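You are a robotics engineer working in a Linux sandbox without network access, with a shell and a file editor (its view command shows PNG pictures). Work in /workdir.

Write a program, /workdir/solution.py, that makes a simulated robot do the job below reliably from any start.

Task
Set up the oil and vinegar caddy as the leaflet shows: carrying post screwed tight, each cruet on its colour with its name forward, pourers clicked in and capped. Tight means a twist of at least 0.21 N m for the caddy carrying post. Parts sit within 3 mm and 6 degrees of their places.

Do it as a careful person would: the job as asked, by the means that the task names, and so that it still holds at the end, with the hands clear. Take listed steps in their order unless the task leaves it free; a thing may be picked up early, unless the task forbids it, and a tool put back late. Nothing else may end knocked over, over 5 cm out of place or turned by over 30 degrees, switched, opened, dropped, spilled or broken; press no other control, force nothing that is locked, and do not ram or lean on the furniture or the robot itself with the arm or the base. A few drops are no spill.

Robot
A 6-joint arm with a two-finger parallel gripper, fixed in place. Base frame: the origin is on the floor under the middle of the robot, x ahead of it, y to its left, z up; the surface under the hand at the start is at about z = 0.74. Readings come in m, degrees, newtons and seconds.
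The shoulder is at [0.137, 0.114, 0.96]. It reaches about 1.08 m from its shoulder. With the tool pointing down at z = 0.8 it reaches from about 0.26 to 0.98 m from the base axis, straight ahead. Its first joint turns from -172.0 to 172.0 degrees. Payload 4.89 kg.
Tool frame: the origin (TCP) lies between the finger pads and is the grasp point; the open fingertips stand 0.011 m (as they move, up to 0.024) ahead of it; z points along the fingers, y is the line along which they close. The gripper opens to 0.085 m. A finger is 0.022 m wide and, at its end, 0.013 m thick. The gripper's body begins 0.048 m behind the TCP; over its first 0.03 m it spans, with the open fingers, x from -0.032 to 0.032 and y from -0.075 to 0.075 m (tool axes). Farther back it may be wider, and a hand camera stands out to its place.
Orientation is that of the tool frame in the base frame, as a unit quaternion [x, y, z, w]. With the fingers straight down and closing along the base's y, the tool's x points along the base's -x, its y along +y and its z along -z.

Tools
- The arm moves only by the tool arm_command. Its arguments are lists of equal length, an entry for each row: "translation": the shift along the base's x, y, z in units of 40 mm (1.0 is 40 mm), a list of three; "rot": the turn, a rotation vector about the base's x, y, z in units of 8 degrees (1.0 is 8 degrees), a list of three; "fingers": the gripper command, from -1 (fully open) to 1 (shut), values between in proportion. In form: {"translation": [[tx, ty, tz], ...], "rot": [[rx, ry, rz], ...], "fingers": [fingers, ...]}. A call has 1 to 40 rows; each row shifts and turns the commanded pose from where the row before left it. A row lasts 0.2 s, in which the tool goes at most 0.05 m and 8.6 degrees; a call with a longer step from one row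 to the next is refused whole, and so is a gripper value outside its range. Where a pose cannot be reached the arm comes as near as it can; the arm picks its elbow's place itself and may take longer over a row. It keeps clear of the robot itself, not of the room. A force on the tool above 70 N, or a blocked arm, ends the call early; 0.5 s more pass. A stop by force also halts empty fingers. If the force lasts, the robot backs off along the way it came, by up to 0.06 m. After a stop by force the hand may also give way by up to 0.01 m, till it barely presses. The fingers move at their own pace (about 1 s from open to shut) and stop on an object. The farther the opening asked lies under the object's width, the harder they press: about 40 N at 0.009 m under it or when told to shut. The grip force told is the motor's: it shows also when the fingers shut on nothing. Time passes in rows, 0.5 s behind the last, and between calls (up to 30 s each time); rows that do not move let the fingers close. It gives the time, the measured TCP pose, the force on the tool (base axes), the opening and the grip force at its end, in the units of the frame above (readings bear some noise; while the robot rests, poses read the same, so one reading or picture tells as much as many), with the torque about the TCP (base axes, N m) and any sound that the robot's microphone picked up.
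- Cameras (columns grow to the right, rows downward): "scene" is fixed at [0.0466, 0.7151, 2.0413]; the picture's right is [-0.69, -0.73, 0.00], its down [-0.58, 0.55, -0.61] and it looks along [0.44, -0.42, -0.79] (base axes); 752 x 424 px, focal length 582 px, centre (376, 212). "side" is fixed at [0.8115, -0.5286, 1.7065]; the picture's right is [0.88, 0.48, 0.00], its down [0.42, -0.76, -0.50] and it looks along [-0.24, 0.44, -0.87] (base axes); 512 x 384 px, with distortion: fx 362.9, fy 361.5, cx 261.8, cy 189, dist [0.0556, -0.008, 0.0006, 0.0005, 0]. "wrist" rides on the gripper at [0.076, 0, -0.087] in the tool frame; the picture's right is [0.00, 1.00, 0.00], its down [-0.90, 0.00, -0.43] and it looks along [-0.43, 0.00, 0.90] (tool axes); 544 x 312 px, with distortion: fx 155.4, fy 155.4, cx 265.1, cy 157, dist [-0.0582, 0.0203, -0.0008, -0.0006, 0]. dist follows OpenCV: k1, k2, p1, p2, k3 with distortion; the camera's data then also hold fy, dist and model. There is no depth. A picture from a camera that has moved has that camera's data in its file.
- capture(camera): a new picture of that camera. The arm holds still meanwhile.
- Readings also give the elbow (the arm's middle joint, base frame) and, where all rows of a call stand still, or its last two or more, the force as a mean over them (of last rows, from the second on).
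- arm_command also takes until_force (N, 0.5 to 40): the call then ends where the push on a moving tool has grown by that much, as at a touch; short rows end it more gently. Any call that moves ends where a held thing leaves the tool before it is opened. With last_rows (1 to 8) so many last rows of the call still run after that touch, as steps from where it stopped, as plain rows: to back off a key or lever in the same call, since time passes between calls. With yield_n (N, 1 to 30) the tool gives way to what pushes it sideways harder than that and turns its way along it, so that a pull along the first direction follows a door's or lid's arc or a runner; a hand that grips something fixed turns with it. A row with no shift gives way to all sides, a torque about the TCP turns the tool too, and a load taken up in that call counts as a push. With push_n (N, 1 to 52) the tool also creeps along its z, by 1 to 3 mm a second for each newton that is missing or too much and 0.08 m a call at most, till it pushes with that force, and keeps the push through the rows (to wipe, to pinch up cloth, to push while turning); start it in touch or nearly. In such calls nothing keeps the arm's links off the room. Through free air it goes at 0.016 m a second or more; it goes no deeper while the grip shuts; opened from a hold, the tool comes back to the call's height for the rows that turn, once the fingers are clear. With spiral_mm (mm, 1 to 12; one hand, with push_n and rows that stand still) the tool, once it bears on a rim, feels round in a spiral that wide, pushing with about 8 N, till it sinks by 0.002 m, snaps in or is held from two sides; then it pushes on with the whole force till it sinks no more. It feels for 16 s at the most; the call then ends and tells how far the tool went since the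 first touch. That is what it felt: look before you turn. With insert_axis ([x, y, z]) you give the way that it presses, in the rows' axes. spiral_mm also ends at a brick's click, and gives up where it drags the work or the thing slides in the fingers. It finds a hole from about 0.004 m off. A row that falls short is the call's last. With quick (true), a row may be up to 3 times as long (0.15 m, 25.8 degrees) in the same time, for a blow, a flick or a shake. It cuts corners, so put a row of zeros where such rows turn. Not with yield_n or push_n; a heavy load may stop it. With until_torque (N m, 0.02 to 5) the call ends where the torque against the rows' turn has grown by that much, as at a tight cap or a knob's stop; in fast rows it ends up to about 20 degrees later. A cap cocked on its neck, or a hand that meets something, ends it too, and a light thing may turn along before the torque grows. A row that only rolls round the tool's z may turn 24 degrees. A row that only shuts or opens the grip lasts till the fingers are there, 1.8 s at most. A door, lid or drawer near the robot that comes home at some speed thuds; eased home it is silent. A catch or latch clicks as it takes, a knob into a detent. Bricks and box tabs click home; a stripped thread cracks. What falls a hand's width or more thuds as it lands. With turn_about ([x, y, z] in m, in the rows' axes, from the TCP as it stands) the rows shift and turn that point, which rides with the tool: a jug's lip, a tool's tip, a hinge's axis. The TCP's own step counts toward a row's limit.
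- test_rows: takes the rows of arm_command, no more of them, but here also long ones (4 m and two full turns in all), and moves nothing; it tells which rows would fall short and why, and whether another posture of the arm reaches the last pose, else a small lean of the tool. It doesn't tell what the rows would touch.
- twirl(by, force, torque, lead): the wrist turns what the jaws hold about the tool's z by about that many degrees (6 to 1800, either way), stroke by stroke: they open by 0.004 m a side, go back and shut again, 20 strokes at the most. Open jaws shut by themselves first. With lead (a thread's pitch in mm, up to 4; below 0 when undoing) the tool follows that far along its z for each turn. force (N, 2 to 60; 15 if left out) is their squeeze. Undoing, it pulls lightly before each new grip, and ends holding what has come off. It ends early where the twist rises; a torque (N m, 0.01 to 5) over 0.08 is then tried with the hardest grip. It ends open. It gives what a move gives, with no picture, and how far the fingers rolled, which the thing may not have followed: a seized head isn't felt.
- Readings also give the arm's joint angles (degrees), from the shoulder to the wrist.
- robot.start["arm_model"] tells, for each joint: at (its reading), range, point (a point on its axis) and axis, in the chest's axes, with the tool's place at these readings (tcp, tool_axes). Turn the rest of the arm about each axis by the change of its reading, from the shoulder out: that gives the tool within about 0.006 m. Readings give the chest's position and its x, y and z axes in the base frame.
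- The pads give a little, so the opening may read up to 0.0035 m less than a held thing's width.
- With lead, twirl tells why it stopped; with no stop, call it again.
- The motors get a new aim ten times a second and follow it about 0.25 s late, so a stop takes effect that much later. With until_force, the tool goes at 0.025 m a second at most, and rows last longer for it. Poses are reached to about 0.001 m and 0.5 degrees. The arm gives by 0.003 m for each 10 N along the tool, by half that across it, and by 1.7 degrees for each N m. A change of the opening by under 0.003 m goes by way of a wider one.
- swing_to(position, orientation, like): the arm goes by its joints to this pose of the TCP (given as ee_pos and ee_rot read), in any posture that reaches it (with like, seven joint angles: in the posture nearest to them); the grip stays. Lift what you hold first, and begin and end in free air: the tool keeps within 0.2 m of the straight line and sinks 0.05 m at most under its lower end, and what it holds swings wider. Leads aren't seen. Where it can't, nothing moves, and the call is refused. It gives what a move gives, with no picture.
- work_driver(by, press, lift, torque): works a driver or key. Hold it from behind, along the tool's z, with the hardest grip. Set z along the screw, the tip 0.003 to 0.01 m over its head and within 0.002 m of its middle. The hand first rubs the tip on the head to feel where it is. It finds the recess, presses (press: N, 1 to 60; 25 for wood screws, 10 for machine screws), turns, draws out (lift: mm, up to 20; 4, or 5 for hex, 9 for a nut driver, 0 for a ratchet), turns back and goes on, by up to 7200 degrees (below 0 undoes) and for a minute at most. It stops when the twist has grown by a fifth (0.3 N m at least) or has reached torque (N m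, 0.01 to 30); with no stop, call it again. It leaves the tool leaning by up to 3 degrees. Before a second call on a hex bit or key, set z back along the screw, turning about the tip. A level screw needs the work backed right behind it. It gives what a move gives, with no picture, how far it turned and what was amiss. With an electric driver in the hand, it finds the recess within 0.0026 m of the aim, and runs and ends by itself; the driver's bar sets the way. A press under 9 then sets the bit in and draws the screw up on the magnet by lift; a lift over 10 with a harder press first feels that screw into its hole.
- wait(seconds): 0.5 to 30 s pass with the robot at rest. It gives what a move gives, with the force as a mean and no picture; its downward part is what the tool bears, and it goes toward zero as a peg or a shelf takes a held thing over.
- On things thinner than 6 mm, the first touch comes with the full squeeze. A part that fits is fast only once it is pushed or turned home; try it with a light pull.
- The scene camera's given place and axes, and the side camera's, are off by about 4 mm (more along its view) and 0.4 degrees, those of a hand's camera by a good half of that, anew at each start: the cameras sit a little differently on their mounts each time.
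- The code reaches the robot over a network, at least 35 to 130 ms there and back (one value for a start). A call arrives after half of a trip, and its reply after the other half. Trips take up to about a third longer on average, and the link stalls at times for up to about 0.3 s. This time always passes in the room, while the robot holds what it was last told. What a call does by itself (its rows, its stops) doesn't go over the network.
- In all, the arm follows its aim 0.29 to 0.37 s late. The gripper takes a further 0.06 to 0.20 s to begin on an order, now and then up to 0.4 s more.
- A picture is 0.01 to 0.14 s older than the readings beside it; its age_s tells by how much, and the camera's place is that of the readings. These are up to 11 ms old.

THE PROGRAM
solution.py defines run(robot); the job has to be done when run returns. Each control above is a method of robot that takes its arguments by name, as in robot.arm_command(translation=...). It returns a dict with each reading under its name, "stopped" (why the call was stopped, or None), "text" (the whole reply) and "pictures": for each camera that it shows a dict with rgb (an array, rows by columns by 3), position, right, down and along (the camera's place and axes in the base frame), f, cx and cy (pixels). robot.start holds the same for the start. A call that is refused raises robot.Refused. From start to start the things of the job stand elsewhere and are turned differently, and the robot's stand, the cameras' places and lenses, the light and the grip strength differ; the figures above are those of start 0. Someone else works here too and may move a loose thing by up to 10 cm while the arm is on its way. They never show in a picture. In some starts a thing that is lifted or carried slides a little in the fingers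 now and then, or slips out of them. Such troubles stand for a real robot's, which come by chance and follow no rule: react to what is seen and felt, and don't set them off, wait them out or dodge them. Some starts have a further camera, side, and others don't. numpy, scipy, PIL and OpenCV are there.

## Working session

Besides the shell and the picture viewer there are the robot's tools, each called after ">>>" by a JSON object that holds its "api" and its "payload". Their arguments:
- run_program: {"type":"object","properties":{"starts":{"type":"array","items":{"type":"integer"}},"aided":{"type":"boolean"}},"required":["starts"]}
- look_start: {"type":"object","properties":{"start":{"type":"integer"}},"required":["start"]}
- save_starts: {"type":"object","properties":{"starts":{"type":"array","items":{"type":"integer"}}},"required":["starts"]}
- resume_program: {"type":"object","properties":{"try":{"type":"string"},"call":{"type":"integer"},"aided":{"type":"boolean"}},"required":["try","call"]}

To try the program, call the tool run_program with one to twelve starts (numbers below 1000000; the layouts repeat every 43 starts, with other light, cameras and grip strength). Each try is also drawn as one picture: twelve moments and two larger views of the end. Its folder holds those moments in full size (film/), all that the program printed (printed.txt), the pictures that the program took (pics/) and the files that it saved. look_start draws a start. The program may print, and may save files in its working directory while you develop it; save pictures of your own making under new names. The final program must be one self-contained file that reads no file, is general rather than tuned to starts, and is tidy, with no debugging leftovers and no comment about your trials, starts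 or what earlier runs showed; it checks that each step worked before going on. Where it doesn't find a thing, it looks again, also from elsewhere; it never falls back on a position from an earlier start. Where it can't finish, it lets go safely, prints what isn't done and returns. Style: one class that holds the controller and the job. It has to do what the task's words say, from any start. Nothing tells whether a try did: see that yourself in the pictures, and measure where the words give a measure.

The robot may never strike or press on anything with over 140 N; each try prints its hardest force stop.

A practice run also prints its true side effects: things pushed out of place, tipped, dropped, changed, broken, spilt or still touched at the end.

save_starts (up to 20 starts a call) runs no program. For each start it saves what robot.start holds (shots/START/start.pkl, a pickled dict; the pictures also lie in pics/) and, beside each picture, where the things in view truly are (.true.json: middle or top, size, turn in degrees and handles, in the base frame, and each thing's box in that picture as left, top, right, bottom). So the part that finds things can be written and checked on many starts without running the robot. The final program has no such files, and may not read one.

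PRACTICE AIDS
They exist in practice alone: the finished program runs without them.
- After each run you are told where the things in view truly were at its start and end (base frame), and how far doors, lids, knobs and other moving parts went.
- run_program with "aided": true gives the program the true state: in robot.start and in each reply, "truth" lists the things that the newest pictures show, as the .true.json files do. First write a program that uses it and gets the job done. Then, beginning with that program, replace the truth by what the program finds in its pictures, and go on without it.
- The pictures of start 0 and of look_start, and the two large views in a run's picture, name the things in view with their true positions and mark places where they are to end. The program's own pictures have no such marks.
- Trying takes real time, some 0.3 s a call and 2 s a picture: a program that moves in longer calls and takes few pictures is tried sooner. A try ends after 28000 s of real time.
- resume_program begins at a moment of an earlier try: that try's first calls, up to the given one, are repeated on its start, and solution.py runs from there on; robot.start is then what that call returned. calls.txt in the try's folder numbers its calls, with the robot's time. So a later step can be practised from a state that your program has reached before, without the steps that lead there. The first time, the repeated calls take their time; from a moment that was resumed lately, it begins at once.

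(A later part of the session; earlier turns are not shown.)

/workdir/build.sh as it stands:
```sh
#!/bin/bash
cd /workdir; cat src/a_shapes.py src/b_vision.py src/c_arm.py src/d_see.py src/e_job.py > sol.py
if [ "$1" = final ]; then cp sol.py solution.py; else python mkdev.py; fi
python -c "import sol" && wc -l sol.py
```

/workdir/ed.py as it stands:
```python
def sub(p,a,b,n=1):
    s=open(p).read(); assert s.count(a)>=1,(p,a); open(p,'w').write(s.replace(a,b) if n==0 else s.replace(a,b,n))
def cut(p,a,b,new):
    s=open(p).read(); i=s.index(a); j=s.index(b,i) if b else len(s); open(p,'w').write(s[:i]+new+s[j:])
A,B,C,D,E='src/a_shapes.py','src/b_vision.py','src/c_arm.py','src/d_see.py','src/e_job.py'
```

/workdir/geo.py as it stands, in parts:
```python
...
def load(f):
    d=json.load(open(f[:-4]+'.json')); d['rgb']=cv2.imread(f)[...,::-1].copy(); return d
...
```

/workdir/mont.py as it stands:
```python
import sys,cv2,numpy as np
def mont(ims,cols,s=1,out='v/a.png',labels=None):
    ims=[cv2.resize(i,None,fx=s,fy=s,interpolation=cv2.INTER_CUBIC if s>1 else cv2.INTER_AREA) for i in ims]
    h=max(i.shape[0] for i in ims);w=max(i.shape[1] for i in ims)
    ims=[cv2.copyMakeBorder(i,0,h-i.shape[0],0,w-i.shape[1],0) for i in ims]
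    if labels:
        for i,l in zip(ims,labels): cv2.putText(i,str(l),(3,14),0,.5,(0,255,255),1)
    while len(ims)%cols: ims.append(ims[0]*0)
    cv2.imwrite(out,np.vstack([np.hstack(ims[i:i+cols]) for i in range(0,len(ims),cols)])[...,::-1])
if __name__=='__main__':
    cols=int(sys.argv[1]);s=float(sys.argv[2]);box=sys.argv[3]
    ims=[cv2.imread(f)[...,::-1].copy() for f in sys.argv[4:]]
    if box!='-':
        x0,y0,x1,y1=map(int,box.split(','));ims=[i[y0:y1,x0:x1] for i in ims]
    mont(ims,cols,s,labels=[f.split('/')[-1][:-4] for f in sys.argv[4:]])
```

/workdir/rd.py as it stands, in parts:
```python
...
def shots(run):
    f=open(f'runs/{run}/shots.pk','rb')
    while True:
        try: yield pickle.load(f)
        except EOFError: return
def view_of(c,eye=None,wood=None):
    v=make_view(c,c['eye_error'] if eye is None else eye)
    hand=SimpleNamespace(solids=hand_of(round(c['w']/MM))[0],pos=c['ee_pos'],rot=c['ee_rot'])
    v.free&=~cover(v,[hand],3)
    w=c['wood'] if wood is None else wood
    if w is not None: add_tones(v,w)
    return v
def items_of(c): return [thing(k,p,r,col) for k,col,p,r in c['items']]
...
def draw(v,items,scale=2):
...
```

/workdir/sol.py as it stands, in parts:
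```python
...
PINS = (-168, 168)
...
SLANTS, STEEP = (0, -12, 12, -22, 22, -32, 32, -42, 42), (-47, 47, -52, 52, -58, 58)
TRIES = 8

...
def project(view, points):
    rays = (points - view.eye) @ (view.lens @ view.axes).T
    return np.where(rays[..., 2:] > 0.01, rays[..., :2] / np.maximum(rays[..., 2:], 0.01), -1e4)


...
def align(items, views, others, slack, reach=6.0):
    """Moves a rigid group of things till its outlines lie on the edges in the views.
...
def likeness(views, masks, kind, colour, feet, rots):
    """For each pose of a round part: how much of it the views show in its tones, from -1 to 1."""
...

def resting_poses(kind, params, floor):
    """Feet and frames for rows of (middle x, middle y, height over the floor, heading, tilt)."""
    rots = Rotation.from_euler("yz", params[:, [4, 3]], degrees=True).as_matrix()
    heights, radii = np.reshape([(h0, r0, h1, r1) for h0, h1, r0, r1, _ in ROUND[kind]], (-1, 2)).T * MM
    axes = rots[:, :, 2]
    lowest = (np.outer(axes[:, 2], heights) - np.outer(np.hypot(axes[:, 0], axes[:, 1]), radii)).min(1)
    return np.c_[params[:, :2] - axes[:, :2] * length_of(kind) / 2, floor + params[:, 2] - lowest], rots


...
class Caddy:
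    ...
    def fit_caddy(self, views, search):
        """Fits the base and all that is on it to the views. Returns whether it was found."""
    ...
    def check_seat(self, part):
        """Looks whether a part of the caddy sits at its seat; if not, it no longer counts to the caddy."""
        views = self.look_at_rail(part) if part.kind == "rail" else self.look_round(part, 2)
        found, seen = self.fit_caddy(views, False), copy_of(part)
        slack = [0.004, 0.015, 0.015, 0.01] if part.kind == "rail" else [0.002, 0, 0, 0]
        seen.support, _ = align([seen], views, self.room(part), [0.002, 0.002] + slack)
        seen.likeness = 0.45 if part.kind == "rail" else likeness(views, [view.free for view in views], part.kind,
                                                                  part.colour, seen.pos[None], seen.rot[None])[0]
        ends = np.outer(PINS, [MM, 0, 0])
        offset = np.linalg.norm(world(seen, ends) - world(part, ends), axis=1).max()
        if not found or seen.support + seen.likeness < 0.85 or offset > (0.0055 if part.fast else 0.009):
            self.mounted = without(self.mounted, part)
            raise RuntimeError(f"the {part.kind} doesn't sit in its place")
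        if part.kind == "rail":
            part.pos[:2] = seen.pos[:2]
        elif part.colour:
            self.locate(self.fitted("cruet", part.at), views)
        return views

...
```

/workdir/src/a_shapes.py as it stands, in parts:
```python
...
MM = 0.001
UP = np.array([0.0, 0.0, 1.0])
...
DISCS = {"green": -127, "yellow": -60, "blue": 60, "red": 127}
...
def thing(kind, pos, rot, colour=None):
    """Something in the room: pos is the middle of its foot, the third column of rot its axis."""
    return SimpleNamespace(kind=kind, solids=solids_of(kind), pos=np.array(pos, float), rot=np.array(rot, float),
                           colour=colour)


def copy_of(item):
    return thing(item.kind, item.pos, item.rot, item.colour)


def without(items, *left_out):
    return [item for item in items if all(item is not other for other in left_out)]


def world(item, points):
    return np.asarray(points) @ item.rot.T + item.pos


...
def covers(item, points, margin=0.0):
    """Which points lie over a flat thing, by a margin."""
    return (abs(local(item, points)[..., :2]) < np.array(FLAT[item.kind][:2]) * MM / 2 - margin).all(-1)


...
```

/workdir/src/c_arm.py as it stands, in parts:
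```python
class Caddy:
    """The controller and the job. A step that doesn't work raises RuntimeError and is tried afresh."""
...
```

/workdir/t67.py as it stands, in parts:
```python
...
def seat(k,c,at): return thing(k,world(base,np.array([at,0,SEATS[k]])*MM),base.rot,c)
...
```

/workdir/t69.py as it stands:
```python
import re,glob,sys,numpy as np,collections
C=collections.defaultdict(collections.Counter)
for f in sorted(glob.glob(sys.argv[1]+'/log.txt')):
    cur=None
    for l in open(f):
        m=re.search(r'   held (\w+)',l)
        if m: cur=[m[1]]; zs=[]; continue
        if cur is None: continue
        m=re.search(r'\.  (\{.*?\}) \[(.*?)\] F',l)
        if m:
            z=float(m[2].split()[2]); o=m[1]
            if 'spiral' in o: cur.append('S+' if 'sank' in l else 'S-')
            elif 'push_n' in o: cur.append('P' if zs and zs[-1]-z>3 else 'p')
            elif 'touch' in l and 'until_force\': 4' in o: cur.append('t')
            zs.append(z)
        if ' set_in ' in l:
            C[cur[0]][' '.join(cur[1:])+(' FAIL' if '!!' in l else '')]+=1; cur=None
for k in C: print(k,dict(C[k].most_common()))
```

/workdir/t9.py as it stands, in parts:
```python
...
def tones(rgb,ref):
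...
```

View /workdir/v/a.png

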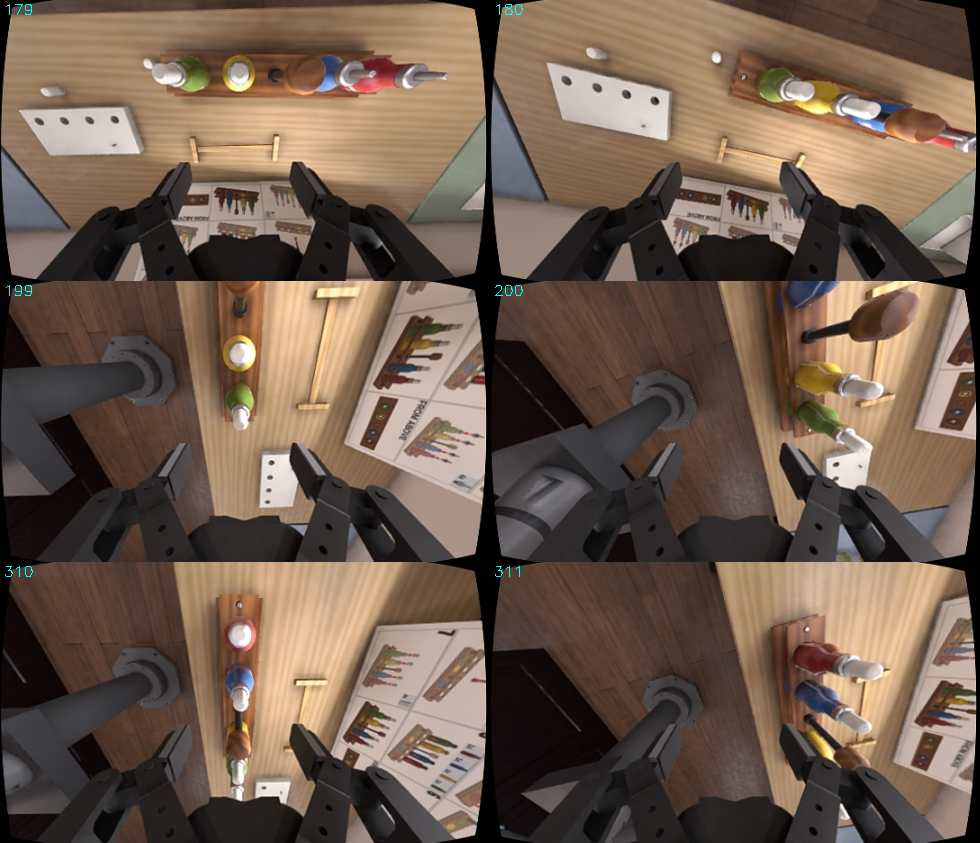

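```bash
cd /workdir && cat > t75.py <<'E'
import glob,collections
from rd import *
R=collections.defaultdict(list)
for f in sorted(glob.glob('runs/0[34]*/shots.pk'))+['runs/017_start4/shots.pk']:
    run=f.split('/')[1]; G=collections.defaultdict(list)
    for c in shots(run):
        if 'check_seat' in c['who'] and c.get('subject') and c['subject'][0] in('cap','pourer'): G[c['subject'][4]].append(c)
    for g in G.values():
        if len(g)<2: continue
        k,col,p,r,_=g[0]['subject']; vs=[view_of(c) for c in g]; its=items_of(g[0])
        has=any('cap' in t['name'] and np.linalg.norm(t['centre'][:2]-p[:2])<.006 and t['centre'][2]>.9 for c in g for t in c['truth'] or [])
        cap=thing('cap',p+(k=='pourer')*.025*UP,r,col); others=[i for i in its if not(i.kind=='cap' and np.linalg.norm(i.pos-cap.pos)<.008)]
        p0=cap.pos.copy(); s,_=align([cap],vs,others,[.002,.002,.002,0,0,0])
        L=lambda: likeness(vs,[v.free for v in vs],'cap',col,cap.pos[None],cap.rot[None])[0]
        a=L()
        for v in vs: v.tones['white']=np.maximum(v.tones['white'],v.tones['steel'])
        R[has].append((s,a,L(),np.linalg.norm(cap.pos-p0)*1e3))
for h,r in R.items():
    r=np.array(r); print(h,len(r),'old',np.sort(r[:,0]+r[:,1])[[0,1,2,-3,-2,-1]],'new',np.sort(r[:,0]+r[:,2])[[0,1,2,-3,-2,-1]],'supp',np.sort(r[:,0])[[0,-1]],'like',np.sort(r[:,2])[[0,-1]],'off',np.sort(r[:,3])[[0,-1]])
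E
python t75.py
```

```text
False 12 old [-0.3  -0.25 -0.24  0.32  0.38  0.59] new [0.32 0.41 0.52 0.83 0.86 0.93] supp [0.12 0.52] like [-0.03  0.56] off [1.34 7.21]
True 32 old [0.74 0.77 0.77 1.65 1.68 1.74] new [1.29 1.29 1.33 1.66 1.68 1.74] supp [0.46 0.88] like [0.58 0.87] off [1.18 3.23]
```

```bash
cd /workdir && cat > t76.py <<'E'
import re,glob,collections,numpy as np
R=collections.defaultdict(list)
for f in sorted(glob.glob('runs/03[1-9]*/log.txt')+glob.glob('runs/04*/log.txt')):
    for l in open(f):
        m=re.search(r'check_seat off \[(.*?)\] ([a-z]+).*? L([-\d.]+) S([\d.]+)',l)
        if m: R[m[2]].append((float(m[3])+float(m[4]),np.linalg.norm(np.array(m[1].split(),float)),f.split('/')[1]))
for k,r in R.items(): print(k,len(r),[(round(a,2),c) for a,b,c in sorted(r)[:5]],'| off',[round(b,1) for a,b,c in sorted(r,key=lambda x:-x[1])[:4]])
E
python t76.py; grep -B3 -A1 "cap isn't where" runs/041_start33/log.txt | cut -c1-200
```

```text
pillar 72 [(1.26, '034_start70'), (1.28, '031_start27'), (1.31, '035_start49'), (1.32, '038_start38'), (1.34, '031_start25')] | off [np.float64(1.0), np.float64(0.8), np.float64(0.7), np.float64(0.7)]
rail 35 [(1.12, '031_start9'), (1.13, '031_start27'), (1.13, '035_start66'), (1.15, '036_start29'), (1.17, '035_start49')] | off [np.float64(1.8), np.float64(1.7), np.float64(1.6), np.float64(1.5)]
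post 25 [(1.2, '034_start71'), (1.29, '034_start74'), (1.3, '035_start73'), (1.34, '035_start48'), (1.36, '034_start68')] | off [np.float64(4.4), np.float64(3.4), np.float64(2.7), np.float64(1.8)]
cruet 92 [(1.33, '035_start62'), (1.35, '038_start38'), (1.36, '035_start62'), (1.36, '035_start59'), (1.38, '035_start66')] | off [np.float64(3.7), np.float64(2.9), np.float64(2.7), np.float64(2.7)]
pourer 92 [(1.2, '034_start71'), (1.22, '038_start38'), (1.25, '034_start71'), (1.28, '034_start70'), (1.29, '035_start66')] | off [np.float64(2.0), np.float64(1.7), np.float64(1.7), np.float64(1.6)]
cap 186 [(0.85, '033_start50'), (0.87, '034_start71'), (0.88, '034_start74'), (0.95, '041_start33'), (0.96, '035_start65')] | off [np.float64(3.5), np.float64(3.1), np.float64(3.1), np.float64(3.0)]
[620|142] make_fast pourer click True
[620|142] mount ('pourer', 'red', 127) t 1412.4 cpu 107
[626|145] inspect cap@[ 690.4 -213.4  754.3] t0 L0.84 S0.98 err[-0.6  1.6  0.3] t0
[629|146] !! pick RuntimeError("the cap isn't where it was")  pick
[675|167] survey 4 loose, fixtures ['wall', 'leaflet', 'holder'] cpu 125
```

```bash
cd /workdir && python - <<'E'
from ed import *
cut(E,'''        seen.likeness = 0.45 if part.kind == "rail" else likeness(''','''        ends = np.outer(PINS''','''        seen.likeness = 0.45 if part.kind == "rail" else seated_likeness(seen, views)
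''')
sub(B,'''def resting_poses(''','''def seated_likeness(part, views):
    """The likeness of a round part at its seat. A cap may show its shaded side there, which is only pale."""
    def score(pictures):
        return likeness(pictures, [view.free for view in views], part.kind, part.colour, part.pos[None], part.rot[None])

    shaded = [SimpleNamespace(**vars(view) | {"tones": view.tones | {"white": view.tones["steel"]}}) for view in views]
    return max(score(views)[0], score(shaded)[0] - 0.25)


def resting_poses(''')
E
./build.sh; awk 'length>120' sol.py; python --version; cat > t77.py <<'E'
from rd import *
S=[c for i,c in enumerate(shots('041_start33')) if i in(310,311)]
k,col,p,r,_=S[0]['subject']; print(seated_likeness(thing(k,p+.001*UP,r,col),[view_of(c) for c in S]))
E
python t77.py; sed -i "s/^TRIES = 8/TRIES = 4/" solution.py
```

```text
1900 sol.py
Python 3.13.15
0.5383774
```

>>> {"api": "run_program", "payload": {"starts": [76,81,83,75,77,78], "aided": true}}

```text
start 76: the program ran to its end; ended at 2099 s after 934 calls; force stops 0; side effects: none; picture: runs/042_start76/film.png
truly, at the start (base frame, m): cruet caddy base middle [0.675, 0.166, 0.776], turned 87.0 degrees; black caddy pillar middle [0.722, -0.054, 0.76], turned -174.0 degrees; black caddy pillar middle [0.583, 0.106, 0.76], turned -60.0 degrees; caddy guard rail middle [0.836, 0.09, 0.757], turned -90.0 degrees; green cruet middle [0.792, 0.309, 0.801], turned -2.0 degrees; white dust cap middle [0.647, -0.06, 0.754], turned -113.0 degrees; yellow cruet middle [0.71, 0.554, 0.801], turned -140.0 degrees; white dust cap middle [0.691, -0.271, 0.754], turned -51.0 degrees; blue cruet middle [0.759, 0.462, 0.801], turned -24.0 degrees; white dust cap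 middle [0.691, -0.215, 0.754], turned 167.0 degrees; red cruet middle [0.877, 0.437, 0.801], turned 152.0 degrees; white dust cap middle [0.61, -0.214, 0.754], turned 2.0 degrees; caddy carrying post middle [0.708, -0.368, 0.804], turned 116.0 degrees; steel pourer middle [0.761, -0.407, 0.764], turned 1.0 degrees; steel pourer middle [1.035, -0.195, 0.764], turned 159.0 degrees; steel pourer middle [0.867, -0.128, 0.764], turned -105.0 degrees
truly, at the end (base frame, m): cruet caddy base middle [0.674, 0.166, 0.776], turned 87.0 degrees; black caddy pillar middle [0.683, 0.334, 0.782], turned -137.0 degrees; black caddy pillar middle [0.666, -0.002, 0.782], turned -73.0 degrees; caddy guard rail middle [0.675, 0.165, 0.798], turned 87.0 degrees; green cruet middle [0.668, 0.04, 0.823], turned 87.0 degrees; white dust cap middle [0.681, 0.292, 0.91], turned -150.0 degrees; yellow cruet middle [0.671, 0.106, 0.823], turned 87.0 degrees; white dust cap middle [0.677, 0.224, 0.91], turned -13.0 degrees; blue cruet middle [0.677, 0.225, 0.823], turned 87.0 degrees; white dust cap middle [0.671, 0.106, 0.91], turned 173.0 degrees; red cruet middle [0.681, 0.292, 0.823], turned 88.0 degrees; white dust cap middle [0.668, 0.04, 0.91], turned 30.0 degrees; caddy carrying post middle [0.674, 0.166, 0.866], turned 69.0 degrees; steel pourer middle [0.668, 0.04, 0.894], turned 29.0 degrees; steel pourer middle [0.681, 0.292, 0.894], turned -175.0 degrees; steel pourer middle [0.671, 0.106, 0.894], turned -67.0 degrees
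the red cap: the cap doesn't sit in its place.
the red cap: no cap is to be seen.
the red cap: the cap isn't where it was.
the red cap: no cap is to be seen.
Stopped, as the red cap didn't work in 4 tries. Not done or not checked: the red cap, the green cap, the yellow cap, the blue cap.

start 81: the program ran to its end; ended at 1964 s after 852 calls; force stops 0; side effects: none; picture: runs/042_start81/film.png
truly, at the start (base frame, m): cruet caddy base middle [0.632, 0.054, 0.776], turned -87.0 degrees; black caddy pillar middle [0.528, -0.349, 0.76], turned -169.0 degrees; black caddy pillar middle [0.858, -0.351, 0.76], turned -127.0 degrees; caddy guard rail middle [0.745, 0.014, 0.757], turned -91.0 degrees; green cruet middle [0.838, 0.261, 0.801], turned 14.0 degrees; white dust cap middle [0.814, -0.378, 0.754], turned 66.0 degrees; yellow cruet middle [0.523, 0.054, 0.801], turned -57.0 degrees; white dust cap middle [0.807, -0.288, 0.754], turned -89.0 degrees; blue cruet middle [0.735, 0.365, 0.801], turned -87.0 degrees; white dust cap middle [0.925, -0.4, 0.754], turned 72.0 degrees; red cruet middle [0.577, 0.414, 0.801], turned 151.0 degrees; white dust cap middle [0.714, -0.229, 0.754], turned 25.0 degrees; caddy carrying post middle [0.846, -0.488, 0.804], turned 10.0 degrees; steel pourer middle [0.68, -0.169, 0.764], turned -54.0 degrees; steel pourer middle [0.624, -0.555, 0.752], turned 3.0 degrees; steel pourer middle [0.523, -0.193, 0.764], turned -133.0 degrees
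truly, at the end (base frame, m): cruet caddy base middle [0.631, 0.053, 0.776], turned -87.0 degrees; black caddy pillar middle [0.622, 0.221, 0.782], turned -155.0 degrees; black caddy pillar middle [0.64, -0.114, 0.782], turned -145.0 degrees; caddy guard rail middle [0.632, 0.054, 0.798], turned -87.0 degrees; green cruet middle [0.623, 0.179, 0.823], turned -86.0 degrees; white dust cap middle [0.627, 0.113, 0.91], turned 68.0 degrees; yellow cruet middle [0.627, 0.113, 0.823], turned -87.0 degrees; white dust cap middle [0.633, -0.007, 0.91], turned -98.0 degrees; blue cruet middle [0.633, -0.007, 0.823], turned -87.0 degrees; white dust cap middle [0.637, -0.073, 0.91], turned 55.0 degrees; red cruet middle [0.637, -0.073, 0.823], turned -87.0 degrees; white dust cap middle [0.624, 0.178, 0.91], turned 48.0 degrees; caddy carrying post middle [0.631, 0.053, 0.866], turned -8.0 degrees; steel pourer middle [0.633, -0.007, 0.894], turned -91.0 degrees; steel pourer middle [0.637, -0.073, 0.894], turned 12.0 degrees; steel pourer middle [0.623, 0.179, 0.894], turned -89.0 degrees
the yellow cap: the cap isn't where it was.
The caddy is set up.

start 83: the program ran to its end; ended at 1666 s after 651 calls; force stops 0; side effects: none; picture: runs/042_start83/film.png
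truly, at the start (base frame, m): cruet caddy base middle [0.436, -0.222, 0.776], turned -137.0 degrees; black caddy pillar middle [0.348, -0.604, 0.76], turned -49.0 degrees; black caddy pillar middle [0.191, -0.367, 0.76], turned 142.0 degrees; caddy guard rail middle [0.557, -0.358, 0.757], turned -134.0 degrees; green cruet middle [0.718, -0.141, 0.801], turned -32.0 degrees; white dust cap middle [0.243, -0.338, 0.754], turned -14.0 degrees; yellow cruet middle [0.927, -0.147, 0.801], turned 79.0 degrees; white dust cap middle [0.485, -0.706, 0.754], turned 54.0 degrees; blue cruet middle [0.624, -0.042, 0.801], turned -40.0 degrees; white dust cap middle [0.294, -0.391, 0.754], turned -16.0 degrees; red cruet middle [0.828, -0.303, 0.801], turned -61.0 degrees; white dust cap middle [0.364, -0.432, 0.754], turned -151.0 degrees; caddy carrying post middle [0.148, -0.467, 0.804], turned -145.0 degrees; steel pourer middle [0.232, -0.404, 0.764], turned -63.0 degrees; steel pourer middle [0.164, -0.664, 0.764], turned 40.0 degrees; steel pourer middle [0.324, -0.787, 0.764], turned -60.0 degrees
truly, at the end (base frame, m): cruet caddy base middle [0.437, -0.222, 0.776], turned -137.0 degrees; black caddy pillar middle [0.559, -0.106, 0.782], turned 13.0 degrees; black caddy pillar middle [0.315, -0.337, 0.782], turned 165.0 degrees; caddy guard rail middle [0.436, -0.221, 0.798], turned -137.0 degrees; green cruet middle [0.528, -0.135, 0.823], turned -136.0 degrees; white dust cap middle [0.481, -0.179, 0.91], turned 29.0 degrees; yellow cruet middle [0.481, -0.179, 0.823], turned -138.0 degrees; white dust cap middle [0.345, -0.308, 0.91], turned -41.0 degrees; blue cruet middle [0.392, -0.263, 0.823], turned -137.0 degrees; white dust cap middle [0.392,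 -0.263, 0.91], turned -66.0 degrees; red cruet middle [0.345, -0.308, 0.823], turned -137.0 degrees; white dust cap middle [0.528, -0.134, 0.91], turned -158.0 degrees; caddy carrying post middle [0.437, -0.222, 0.866], turned -122.0 degrees; steel pourer middle [0.345, -0.308, 0.894], turned -51.0 degrees; steel pourer middle [0.392, -0.263, 0.894], turned 52.0 degrees; steel pourer middle [0.481, -0.179, 0.894], turned 13.0 degrees
The caddy is set up.

start 75: the program ran to its end; ended at 1672 s after 684 calls; force stops 0; side effects: none; picture: runs/042_start75/film.png
truly, at the start (base frame, m): cruet caddy base middle [0.546, -0.01, 0.776], turned -90.0 degrees; black caddy pillar middle [0.475, -0.067, 0.76], turned -99.0 degrees; black caddy pillar middle [0.62, -0.123, 0.76], turned 53.0 degrees; caddy guard rail middle [0.701, 0.061, 0.757], turned -92.0 degrees; green cruet middle [0.821, 0.262, 0.801], turned -44.0 degrees; white dust cap middle [0.83, -0.461, 0.754], turned -24.0 degrees; yellow cruet middle [0.493, 0.306, 0.801], turned 15.0 degrees; white dust cap middle [0.433, -0.205, 0.754], turned -75.0 degrees; blue cruet middle [0.65, 0.324, 0.801], turned -135.0 degrees; white dust cap middle [0.647, -0.213, 0.754], turned -138.0 degrees; red cruet middle [0.538, 0.23, 0.801], turned 12.0 degrees; white dust cap middle [0.54, -0.367, 0.754], turned -37.0 degrees; caddy carrying post middle [0.694, -0.504, 0.804], turned -95.0 degrees; steel pourer middle [0.478, -0.44, 0.764], turned 173.0 degrees; steel pourer middle [0.457, -0.343, 0.764], turned 133.0 degrees; steel pourer middle [0.633, -0.061, 0.764], turned -10.0 degrees
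truly, at the end (base frame, m): cruet caddy base middle [0.544, -0.011, 0.776], turned -89.0 degrees; black caddy pillar middle [0.542, 0.157, 0.782], turned -27.0 degrees; black caddy pillar middle [0.546, -0.179, 0.782], turned 5.0 degrees; caddy guard rail middle [0.544, -0.011, 0.798], turned -89.0 degrees; green cruet middle [0.541, 0.116, 0.823], turned -89.0 degrees; white dust cap middle [0.542, 0.049, 0.91], turned -33.0 degrees; yellow cruet middle [0.542, 0.049, 0.823], turned -89.0 degrees; white dust cap middle [0.54, 0.116, 0.91], turned -23.0 degrees; blue cruet middle [0.544, -0.07, 0.823], turned -90.0 degrees; white dust cap middle [0.545, -0.138, 0.91], turned -174.0 degrees; red cruet middle [0.545, -0.138, 0.823], turned -89.0 degrees; white dust cap middle [0.544, -0.069, 0.91], turned -47.0 degrees; caddy carrying post middle [0.544, -0.011, 0.866], turned -92.0 degrees; steel pourer middle [0.542, 0.049, 0.894], turned -136.0 degrees; steel pourer middle [0.541, 0.116, 0.894], turned 133.0 degrees; steel pourer middle [0.545, -0.138, 0.894], turned 71.0 degrees
the red cap: the cap isn't where it was.
The caddy is set up.

start 77: the program ran to its end; ended at 1572 s after 653 calls; force stops 0; side effects: none; picture: runs/042_start77/film.png
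truly, at the start (base frame, m): cruet caddy base middle [0.623, 0.143, 0.776], turned -92.0 degrees; black caddy pillar middle [0.724, -0.356, 0.76], turned -145.0 degrees; black caddy pillar middle [0.52, -0.189, 0.76], turned 16.0 degrees; caddy guard rail middle [0.76, 0.128, 0.757], turned -89.0 degrees; green cruet middle [0.535, 0.328, 0.801], turned -97.0 degrees; white dust cap middle [0.929, -0.187, 0.754], turned 103.0 degrees; yellow cruet middle [0.541, 0.587, 0.801], turned -126.0 degrees; white dust cap middle [0.831, -0.204, 0.754], turned 164.0 degrees; blue cruet middle [0.57, 0.445, 0.801], turned -52.0 degrees; white dust cap middle [0.546, -0.372, 0.754], turned 137.0 degrees; red cruet middle [0.796, 0.455, 0.801], turned -91.0 degrees; white dust cap middle [0.565, -0.288, 0.754], turned 148.0 degrees; caddy carrying post middle [0.815, -0.346, 0.804], turned 169.0 degrees; steel pourer middle [0.528, 0.07, 0.764], turned -61.0 degrees; steel pourer middle [0.788, -0.207, 0.764], turned 117.0 degrees; steel pourer middle [0.578, -0.095, 0.764], turned -136.0 degrees
truly, at the end (base frame, m): cruet caddy base middle [0.623, 0.143, 0.776], turned -92.0 degrees; black caddy pillar middle [0.618, -0.025, 0.782], turned -127.0 degrees; black caddy pillar middle [0.628, 0.311, 0.782], turned 35.0 degrees; caddy guard rail middle [0.623, 0.144, 0.798], turned -92.0 degrees; green cruet middle [0.627, 0.269, 0.823], turned -91.0 degrees; white dust cap middle [0.618, 0.017, 0.91], turned 24.0 degrees; yellow cruet middle [0.625, 0.203, 0.823], turned -92.0 degrees; white dust cap middle [0.62, 0.083, 0.91], turned 162.0 degrees; blue cruet middle [0.62, 0.083, 0.823], turned -92.0 degrees; white dust cap middle [0.625, 0.203, 0.91], turned 143.0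 degrees; red cruet middle [0.618, 0.017, 0.823], turned -93.0 degrees; white dust cap middle [0.627, 0.269, 0.91], turned 168.0 degrees; caddy carrying post middle [0.623, 0.143, 0.866], turned 149.0 degrees; steel pourer middle [0.627, 0.269, 0.894], turned -42.0 degrees; steel pourer middle [0.62, 0.083, 0.894], turned 155.0 degrees; steel pourer middle [0.618, 0.017, 0.894], turned -158.0 degrees
The caddy is set up.

start 78: the program ran to its end; ended at 1874 s after 790 calls; force stops 0; side effects: none; picture: runs/042_start78/film.png
truly, at the start (base frame, m): cruet caddy base middle [0.638, 0.101, 0.776], turned -89.0 degrees; black caddy pillar middle [0.824, -0.067, 0.76], turned -39.0 degrees; black caddy pillar middle [0.83, -0.216, 0.76], turned 115.0 degrees; caddy guard rail middle [0.737, 0.09, 0.757], turned -91.0 degrees; green cruet middle [0.725, 0.317, 0.801], turned 3.0 degrees; white dust cap middle [0.614, -0.362, 0.754], turned 159.0 degrees; yellow cruet middle [0.775, 0.437, 0.801], turned 100.0 degrees; white dust cap middle [0.529, -0.036, 0.754], turned -102.0 degrees; blue cruet middle [0.552, 0.48, 0.801], turned 79.0 degrees; white dust cap middle [0.51, -0.214, 0.754], turned -103.0 degrees; red cruet middle [0.647, 0.341, 0.801], turned -16.0 degrees; white dust cap middle [0.824, 0.082, 0.754], turned -139.0 degrees; caddy carrying post middle [0.8, -0.075, 0.753], turned -27.0 degrees; steel pourer middle [0.587, -0.23, 0.764], turned 60.0 degrees; steel pourer middle [0.627, -0.262, 0.752], turned -94.0 degrees; steel pourer middle [0.633, -0.162, 0.764], turned -63.0 degrees
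truly, at the end (base frame, m): cruet caddy base middle [0.638, 0.101, 0.776], turned -89.0 degrees; black caddy pillar middle [0.642, -0.068, 0.782], turned -58.0 degrees; black caddy pillar middle [0.635, 0.268, 0.782], turned 155.0 degrees; caddy guard rail middle [0.639, 0.101, 0.798], turned -89.0 degrees; green cruet middle [0.637, 0.226, 0.823], turned -89.0 degrees; white dust cap middle [0.639, 0.039, 0.91], turned 150.0 degrees; yellow cruet middle [0.637, 0.16, 0.823], turned -88.0 degrees; white dust cap middle [0.637, 0.226, 0.91], turned -69.0 degrees; blue cruet middle [0.639, 0.039, 0.823], turned -87.0 degrees; white dust cap middle [0.637, 0.159, 0.91], turned -92.0 degrees; red cruet middle [0.641, -0.027, 0.823], turned -88.0 degrees; white dust cap middle [0.641, -0.027, 0.91], turned -147.0 degrees; caddy carrying post middle [0.638, 0.101, 0.866], turned 75.0 degrees; steel pourer middle [0.637, 0.226, 0.894], turned 101.0 degrees; steel pourer middle [0.641, -0.027, 0.894], turned -122.0 degrees; steel pourer middle [0.637, 0.16, 0.894], turned -31.0 degrees
the red cap: the cap isn't where it was.
The caddy is set up.
```

```bash
cd /workdir && python t69.py 'runs/042*'; grep -h END runs/042*/log.txt; grep -n -A40 "mount ('cap', 'blue'" runs/042_start76/log.txt | cut -c1-220 | head -50; for s in 81 75 78; do grep -B2 -A3 '!!' runs/042_start$s/log.txt | cut -c1-200; done
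```

```text
pillar {'t p': 6, 't P p': 5, 't P S- p': 1}
rail {'t P p': 3, 't p': 2, 't P S+ p': 1}
post {'t': 4, 't p S+': 1, 't p S- S-': 1}
cruet {'t': 24}
pourer {'t': 22, 't p': 2}
cap {'t': 23, 't p t t t t t t t': 1}
[683|199] END green [-0.  -1.5] 0.3 yellow [-0.  -1.3] 0.3 blue [-1.  -0.7] -0.7 red [ 0.  -0.5] 0.3
[933|291] END green [ 0.8 -0.1] -0.1 yellow [-0.1  0.2] -0.1 blue [-0.9  0.2] -0.1 red [-0.8 -0.4] 0.9
[652|181] END green [0.9 0.2] 0.7 yellow [-0.   0.2] -0.3 blue [ 0.1 -1.2] -0.3 red [-0.9 -1.2] -1.3
[789|222] END green [1.5 1.4] -0.2 yellow [ 0.5 -0. ] 0.8 blue [ 1.5 -0.5] 1.8 red [0.5 0.1] 0.8
[851|228] END green [ 1.  -1.2] 0.9 yellow [ 0.1 -0.8] -0.1 blue [ 0.3 -1.2] -0.1 red [-0.6 -0.8] -0.1
[650|181] END green [ 1.3 -0.4] 0.6 yellow [-1.3 -0.8] -1.4 blue [ 1. -1.] -0.4 red [-0.9 -0.6] -0.4
172:[631|167] mount ('cap', 'blue', 60) t 1471.4 cpu 142
173-[637|170] inspect cap@[648.2 -60.2 755. ] t0 L0.48 S0.93 err[ 1.2 -0.2  1. ] t0
174-[645|171] pick cap gap 12 tilt 0 w 16.1 F 36.4 inhand [ 0.1  0.  31.2]
175-[649|172]    held cap@[676.9 292.  960.3] t0 L0.00 S0.00 err[-0.1 -0.   0.3] t0
176-[651|172]      .  {'until_force': 4} [675.8 291.  955.8] F [0.0, -0.3, -0.5] w 0.0161 
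177-[652|172]      .  {'until_force': 4} [675.5 290.8 949.6] F [-0.6, 0.2, -0.5] w 0.0161 stopped in row 10: touch
178-[653|172]      .  {'push_n': 6, 'insert_axis': [0, 0, -1]} [675.4 290.6 949.6] F [0.7, 0.5, 6.5] w 0.0161 
179-[656|172]      .  {'until_force': 4} [677.5 291.5 949.6] F [0.5, -0.4, 0.1] w 0.0157 stopped in row 5: touch
180-[659|172]      .  {'until_force': 4} [676.7 292.1 949.6] F [0.4, -0.2, 0.6] w 0.0157 stopped in row 7: touch
181-[662|172]      .  {'until_force': 4} [674.4 292.9 949.5] F [0.4, -0.2, 0.7] w 0.0157 stopped in row 7: touch
182-[665|172]      .  {'until_force': 4} [674.  290.4 949.6] F [-0.1, 0.4, -0.5] w 0.0157 stopped in row 7: touch
183-[668|172]      .  {'until_force': 4} [674.8 289.4 949.7] F [0.8, -0.1, 0.6] w 0.0157 stopped in row 6: touch
184-[671|172]      .  {'until_force': 4} [676.7 288.5 949.6] F [0.0, -0.7, 1.0] w 0.0157 stopped in row 7: touch
185-[674|172]      .  {'until_force': 4} [680.1 291.6 926.7] F [0.1, 0.2, 0.5] w 0.0157 stopped in row 29: touch
186-[674|172] tap_round True [4.4 0.7 0. ]
187-[677|172] set_in ('cap', 'red', 127) hover 0.71 [ 0.7 -0.3  0. ] click False fast True base@[674.7 165.2 776.5] t0 L0.00 S0.00 err[ 0.7 -0.8  0.5] t0 dyaw 0.2
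188-[681|174]    seen cap-red@[681.3 291.9 911.6] t0 L0.73 S0.69 err[ 0.3 -0.1  1.6] t0
189-[681|174] !! check_seat RuntimeError("the cap doesn't sit in its place")  check_seat
190-[688|176]    seen cap-red@[681.3 291.9 911.4] t0 L0.65 S0.83 err[ 0.3 -0.1  1.4] t0
191-[688|176] !! check_seat RuntimeError("the cap doesn't sit in its place")  check_seat
192-[774|218] survey 0 loose, fixtures ['wall', 'leaflet', 'holder'] cpu 189
193-    
194-[776|219] !! mount RuntimeError('no cap is to be seen')  fetch
195-[783|221]    seen cap-red@[681.7 292.1 910.9] t0 L0.62 S0.82 err[0.7 0.1 0.9] t0
196-[783|221] !! check_seat RuntimeError("the cap doesn't sit in its place")  check_seat
197-[826|242] survey 1 loose, fixtures ['wall', 'leaflet'] cpu 212
198-    cap@[ 734.9 -344.2  756.4] t74 L0.33 S0.45 err[  66.9 -384.2 -153.6] t0
199-[834|246] !! inspect RuntimeError("the cap isn't where it was")  inspect
200-[841|248]    seen cap-red@[681.6 291.7 911.2] t0 L0.62 S0.72 err[ 0.6 -0.3  1.2] t0
201-[841|248] !! check_seat RuntimeError("the cap doesn't sit in its place")  check_seat
202-[927|290] survey 0 loose, fixtures ['wall', 'leaflet', 'holder'] cpu 264
203-    
204-[929|291] !! mount RuntimeError('no cap is to be seen')  fetch
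205-[933|291] END green [ 0.8 -0.1] -0.1 yellow [-0.1  0.2] -0.1 blue [-0.9  0.2] -0.1 red [-0.8 -0.4] 0.9
206-[933|291] end cpu 264.613776007
[615|154] mount ('cap', 'green', -127) t 1448.8 cpu 113
[621|157] inspect cap@[ 807.8 -288.2  754.3] t0 L0.87 S1.00 err[ 0.8 -0.2  0.3] t0
[624|158] !! pick RuntimeError("the cap isn't where it was")  pick
[670|179] survey 3 loose, fixtures ['wall', 'leaflet', 'holder'] cpu 129
    
[676|182] inspect cap@[ 815.1 -378.2  754.3] t0 L0.87 S0.97 err[ 1.1 -0.2  0.3] t0
[567|151] mount ('cap', 'blue', 60) t 1399.7 cpu 121
[573|154] inspect cap@[ 646.6 -213.4  754.2] t0 L0.80 S0.88 err[-0.4 -0.4  0.2] t0
[576|155] !! pick RuntimeError("the cap isn't where it was")  pick
[622|176] survey 1 loose, fixtures ['wall', 'leaflet', 'holder'] cpu 135
    
[628|179] inspect cap@[ 733.5 -202.6  754.2] t0 L0.86 S0.92 err[-0.5  0.4  0.2] t0
[673|174] mount ('cap', 'blue', 60) t 1601.1 cpu 151
[679|177] inspect cap@[825.3  81.  754.3] t0 L0.46 S0.91 err[ 1.3 -1.   0.3] t0
[682|178] !! pick RuntimeError("the cap isn't where it was")  pick
[728|199] survey 1 loose, fixtures ['wall', 'leaflet', 'holder'] cpu 168
    
[734|202] inspect cap@[803.5  36.1 754.3] t0 L0.85 S0.95 err[ 1.5 -0.9  0.3] t0
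```

```bash
cd /workdir && cat > t78.py <<'E'
from rd import *
last=None
for i,c in enumerate(shots('042_start76')):
    if i>175: break
    its=items_of(c); r=[x for x in its if x.kind=='cruet' and x.colour=='red']
    if r and r[0].pos[2]>.75:
        b=its[0]; s=str(((r[0].pos-b.pos)@b.rot*1e3)[:2].round(1))
        if s!=last: print(i,c['who'][2:],r[0].pos*1e3,s); last=s
E
python t78.py; grep -n "red" runs/042_start76/log.txt | cut -c1-200 | head -20
```

```text
110 ['mount', 'check_seat', 'look_round', 'look', 'snap'] [680.76 292.05 762.47] [127.   0.]
112 ['mount', 'true_up', 'look_at_name', 'look', 'snap'] [681.21 291.23 762.47] [126.4  -0.3]
114 ['mount', 'look_at_seat', 'look', 'snap'] [680.78 291.25 762.47] [126.3   0.2]
146 ['mount', 'look_at_seat', 'look', 'snap'] [675.61 291.35 762.47] [125.5   5.3]
94:[368|101] inspect cruet-red@[878.3 436.6 801.5] t0 L0.76 S0.92 err[ 1.3 -0.4  0.5] t0 dyaw -152.0
95:[374|104] find_name False cruet-red@[878.3 436.6 801.5] t0 L0.76 S0.92 err[ 1.3 -0.4  0.5] t0 dyaw -2.0
100:[394|107] inspect cruet-red@[738.8 474.4 801.5] t0 L0.74 S0.92 err[ 0.8 -0.6  0.5] t0 dyaw -161.0
101:[396|108] find_name True cruet-red@[738.8 474.4 801.5] t0 L0.74 S0.92 err[ 0.8 -0.6  0.5] t0 dyaw -0.3
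103:[408|110]    held cruet-red@[680.7 292.3 889.8] t0 L0.00 S0.00 err[-0.3 -0.7  0.8] t0 dyaw -0.6
109:[418|110] set_in ('cruet', 'red', 127) hover 0.72 [ 0.5 -0.4  0. ] click False fast True base@[674.5 165.2 776.5] t0 L0.00 S0.00 err[ 0.5 -0.8  0.5] t0 dyaw 0.2
110:[422|112] check_seat off [ 0.6 -0.7 -2. ] cruet-red@[681.6 291.1 821.5] t0 L0.68 S0.68 err[ 0.6 -0.9 -1.5] t0 dyaw -1.0
111:[426|114] true_up (np.float64(-0.6), True, np.float64(0.7)) cruet-red@[680.8 291.2 823.5] t0 L0.74 S0.70 err[-0.2 -0.8  0.5] t0 dyaw -0.2
112:[426|114] mount ('cruet', 'red', 127) t 1016.9 cpu 99
145:[543|144] set_in ('pourer', 'red', 127) hover 0.65 [0.1 0.5 0. ] click True fast False base@[674.6 164.9 776.5] t0 L0.00 S0.00 err[ 0.6 -1.1  0.5] t0 dyaw 0.2
146:[547|146] check_seat off [5.5 0.3 0.3] pourer-red@[681.1 291.7 894.7] t0 L0.54 S0.84 err[ 0.1 -0.3  0.7] t0
148:[547|146] mount ('pourer', 'red', 127) t 1287.2 cpu 126
187:[677|172] set_in ('cap', 'red', 127) hover 0.71 [ 0.7 -0.3  0. ] click False fast True base@[674.7 165.2 776.5] t0 L0.00 S0.00 err[ 0.7 -0.8  0.5] t0 dyaw 0.2
188:[681|174]    seen cap-red@[681.3 291.9 911.6] t0 L0.73 S0.69 err[ 0.3 -0.1  1.6] t0
190:[688|176]    seen cap-red@[681.3 291.9 911.4] t0 L0.65 S0.83 err[ 0.3 -0.1  1.4] t0
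195:[783|221]    seen cap-red@[681.7 292.1 910.9] t0 L0.62 S0.82 err[0.7 0.1 0.9] t0
200:[841|248]    seen cap-red@[681.6 291.7 911.2] t0 L0.62 S0.72 err[ 0.6 -0.3  1.2] t0
205:[933|291] END green [ 0.8 -0.1] -0.1 yellow [-0.1  0.2] -0.1 blue [-0.9  0.2] -0.1 red [-0.8 -0.4] 0.9
```

```bash
cd /workdir && cat > t79.py <<'E'
from rd import *
from mont import mont
S=[c for i,c in enumerate(shots('042_start76')) if i in(144,145)]
vs=[view_of(c) for c in S]; its=items_of(S[0]); cr=[x for x in its if x.kind=='cruet' and x.colour=='red'][0]
po=[x for x in its if x.kind=='pourer' and np.linalg.norm((x.pos-cr.pos)[:2])<.01][0]
a=copy_of(cr); print(align([a],vs,without(its,cr),[.004,.004,0,0,0,0],5)[0],(a.pos-cr.pos)*1e3)
for sl,re in((.002,3),(.002,5),(.001,3)):
    b=[copy_of(cr),copy_of(po)]; print(sl,re,align(b,vs,without(its,cr,po),[sl,sl,0,0,0,0],re)[0],(b[0].pos-cr.pos)*1e3)
ims=[]
for v in vs:
  for it in (cr,a):
    im=draw(v,[it],4); u=project(v,(cr.pos+.09*UP)[None])[0]*4
    x,y=int(u[0]),int(u[1]); ims.append(cv2.copyMakeBorder(im,200,200,200,200,0)[y:y+400,x:x+400])
mont(ims,2,1.1)
E
python t79.py
```

```text
0.426056338028169 [-4.93  0.23  0.  ]
0.002 3 0.7752525252525253 [0.66 0.41 0.  ]
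0.002 5 0.7853535353535354 [0.66 0.41 0.  ]
0.001 3 0.7803030303030303 [0.63 0.4  0.  ]
```

View /workdir/v/a.png

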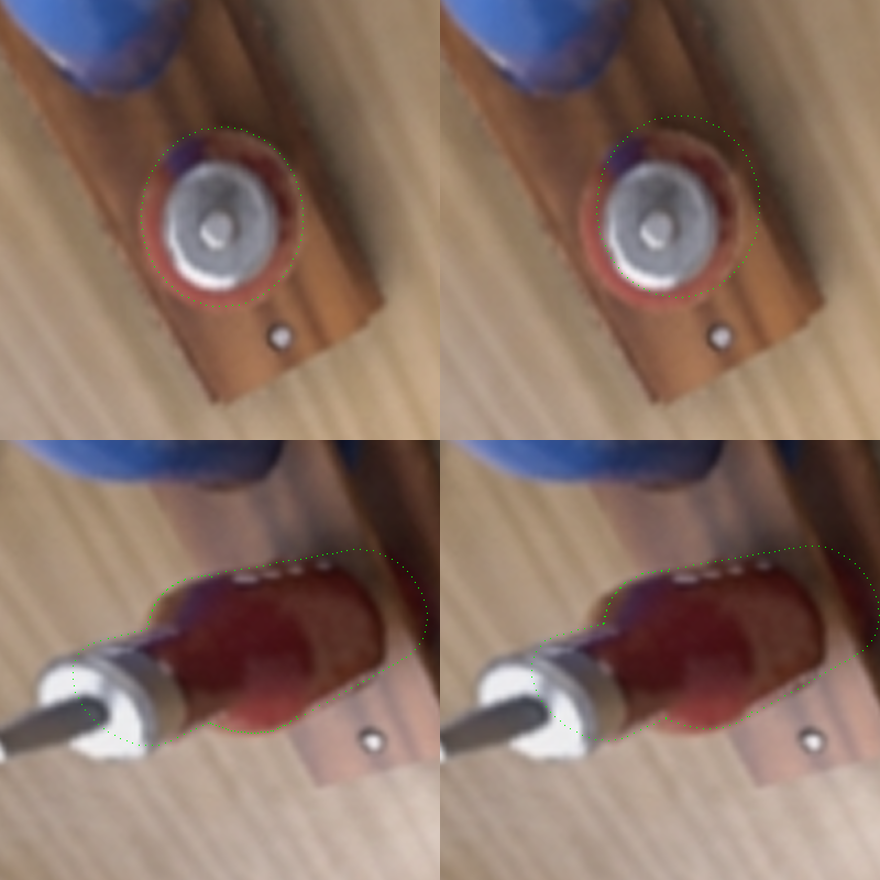

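```bash
cd /workdir && cat > t80.py <<'E'
import glob,collections,pickle,sys
from rd import *
G=[]
for f in sorted(glob.glob('runs/0[34]*/shots.pk')):
    run=f.split('/')[1]; g=collections.defaultdict(list)
    for c in shots(run):
        s=c.get('subject')
        if s and ('check_seat' in c['who'] or 'true_up' in c['who']) and 'pick' not in c['who'] and s[0] in('cap','pourer','cruet') and c['truth']: g[s[4]].append(c)
    G+=[(run,x[:2]) for x in g.values() if len(x)>1]
print(len(G)); R=collections.defaultdict(list)
for run,g in G:
    k,col,p,r,_=g[0]['subject']; vs=[view_of(c) for c in g]; its=items_of(g[0])
    T=[t for c in g for t in c['truth'] if t['name']==col+' cruet']; cr=[x for x in its if x.kind=='cruet' and x.colour==col][0]
    if not T or abs(T[0]['centre'][2]-.823)>.003: continue
    caddy=[x for x in its if covers(its[0],x.pos,0) and x.kind not in('wall','leaflet','holder','cradle')]
    j=Caddy.__new__(Caddy); j.base=its[0]; j.mounted=caddy[1:]; j.loose=[]; j.held=None; j.fit_caddy(vs,False)
    top=[x for x in its if x.kind in('pourer','cap') and np.linalg.norm((x.pos-cr.pos)[:2])<.01]
    seat=world(its[0],[DISCS[col]*MM,0,.022]); res=[]
    a=copy_of(cr); s=align([a],vs,without(its,cr),[.004,.004,0,0,0,0],5)[0]; res.append((a.pos,s))
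    for sl,re in((.002,4),(.0012,3)):
        b=[copy_of(x) for x in [cr]+top]
        for x in b: x.pos[:2]=seat[:2]
        s=align(b,vs,without(its,cr,*top),[sl,sl,0,0,0,0],re)[0]; res.append((b[0].pos,s))
    R[(k,'true_up' in g[0]['who'])].append((run,col,np.array([(q[:2]-T[0]['centre'][:2])*1e3 for q,_ in res]),[s for _,s in res]))
pickle.dump(R,open('loc.pk','wb'))
E
time python t80.py; cat > t81.py <<'E'
import pickle,numpy as np,collections
np.set_printoptions(precision=2,suppress=True,linewidth=200)
R=pickle.load(open('loc.pk','rb')); B=collections.defaultdict(list)
for r in R.values():
    for run,col,e,s in r: B[run].append(e[1])
B={k:np.median(v,0) for k,v in B.items()}
for k,r in R.items():
    e=np.array([np.linalg.norm(x[2]-B[x[0]],axis=1) for x in r]); print(k,len(r),'rms',np.sqrt((e**2).mean(0)),'max',e.max(0),'min support',np.min([x[3] for x in r],0))
E
python t81.py
```

```text
245
('cruet', False) 36 rms [0.58 0.58 0.57] max [1.18 1.17 1.16] min support [0.69 0.69 0.68]
('cruet', True) 94 rms [0.81 0.84 0.83] max [2.63 2.67 2.63] min support [0.48 0.43 0.43]
('pourer', False) 36 rms [1.07 0.5  0.5 ] max [5.76 0.97 0.96] min support [0.42 0.71 0.7 ]
('cap', False) 79 rms [1.21 0.59 0.59] max [6.49 1.28 1.28] min support [0.3  0.63 0.64]
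real	5m40.071s
user	5m23.089s
sys	0m18.492s
```

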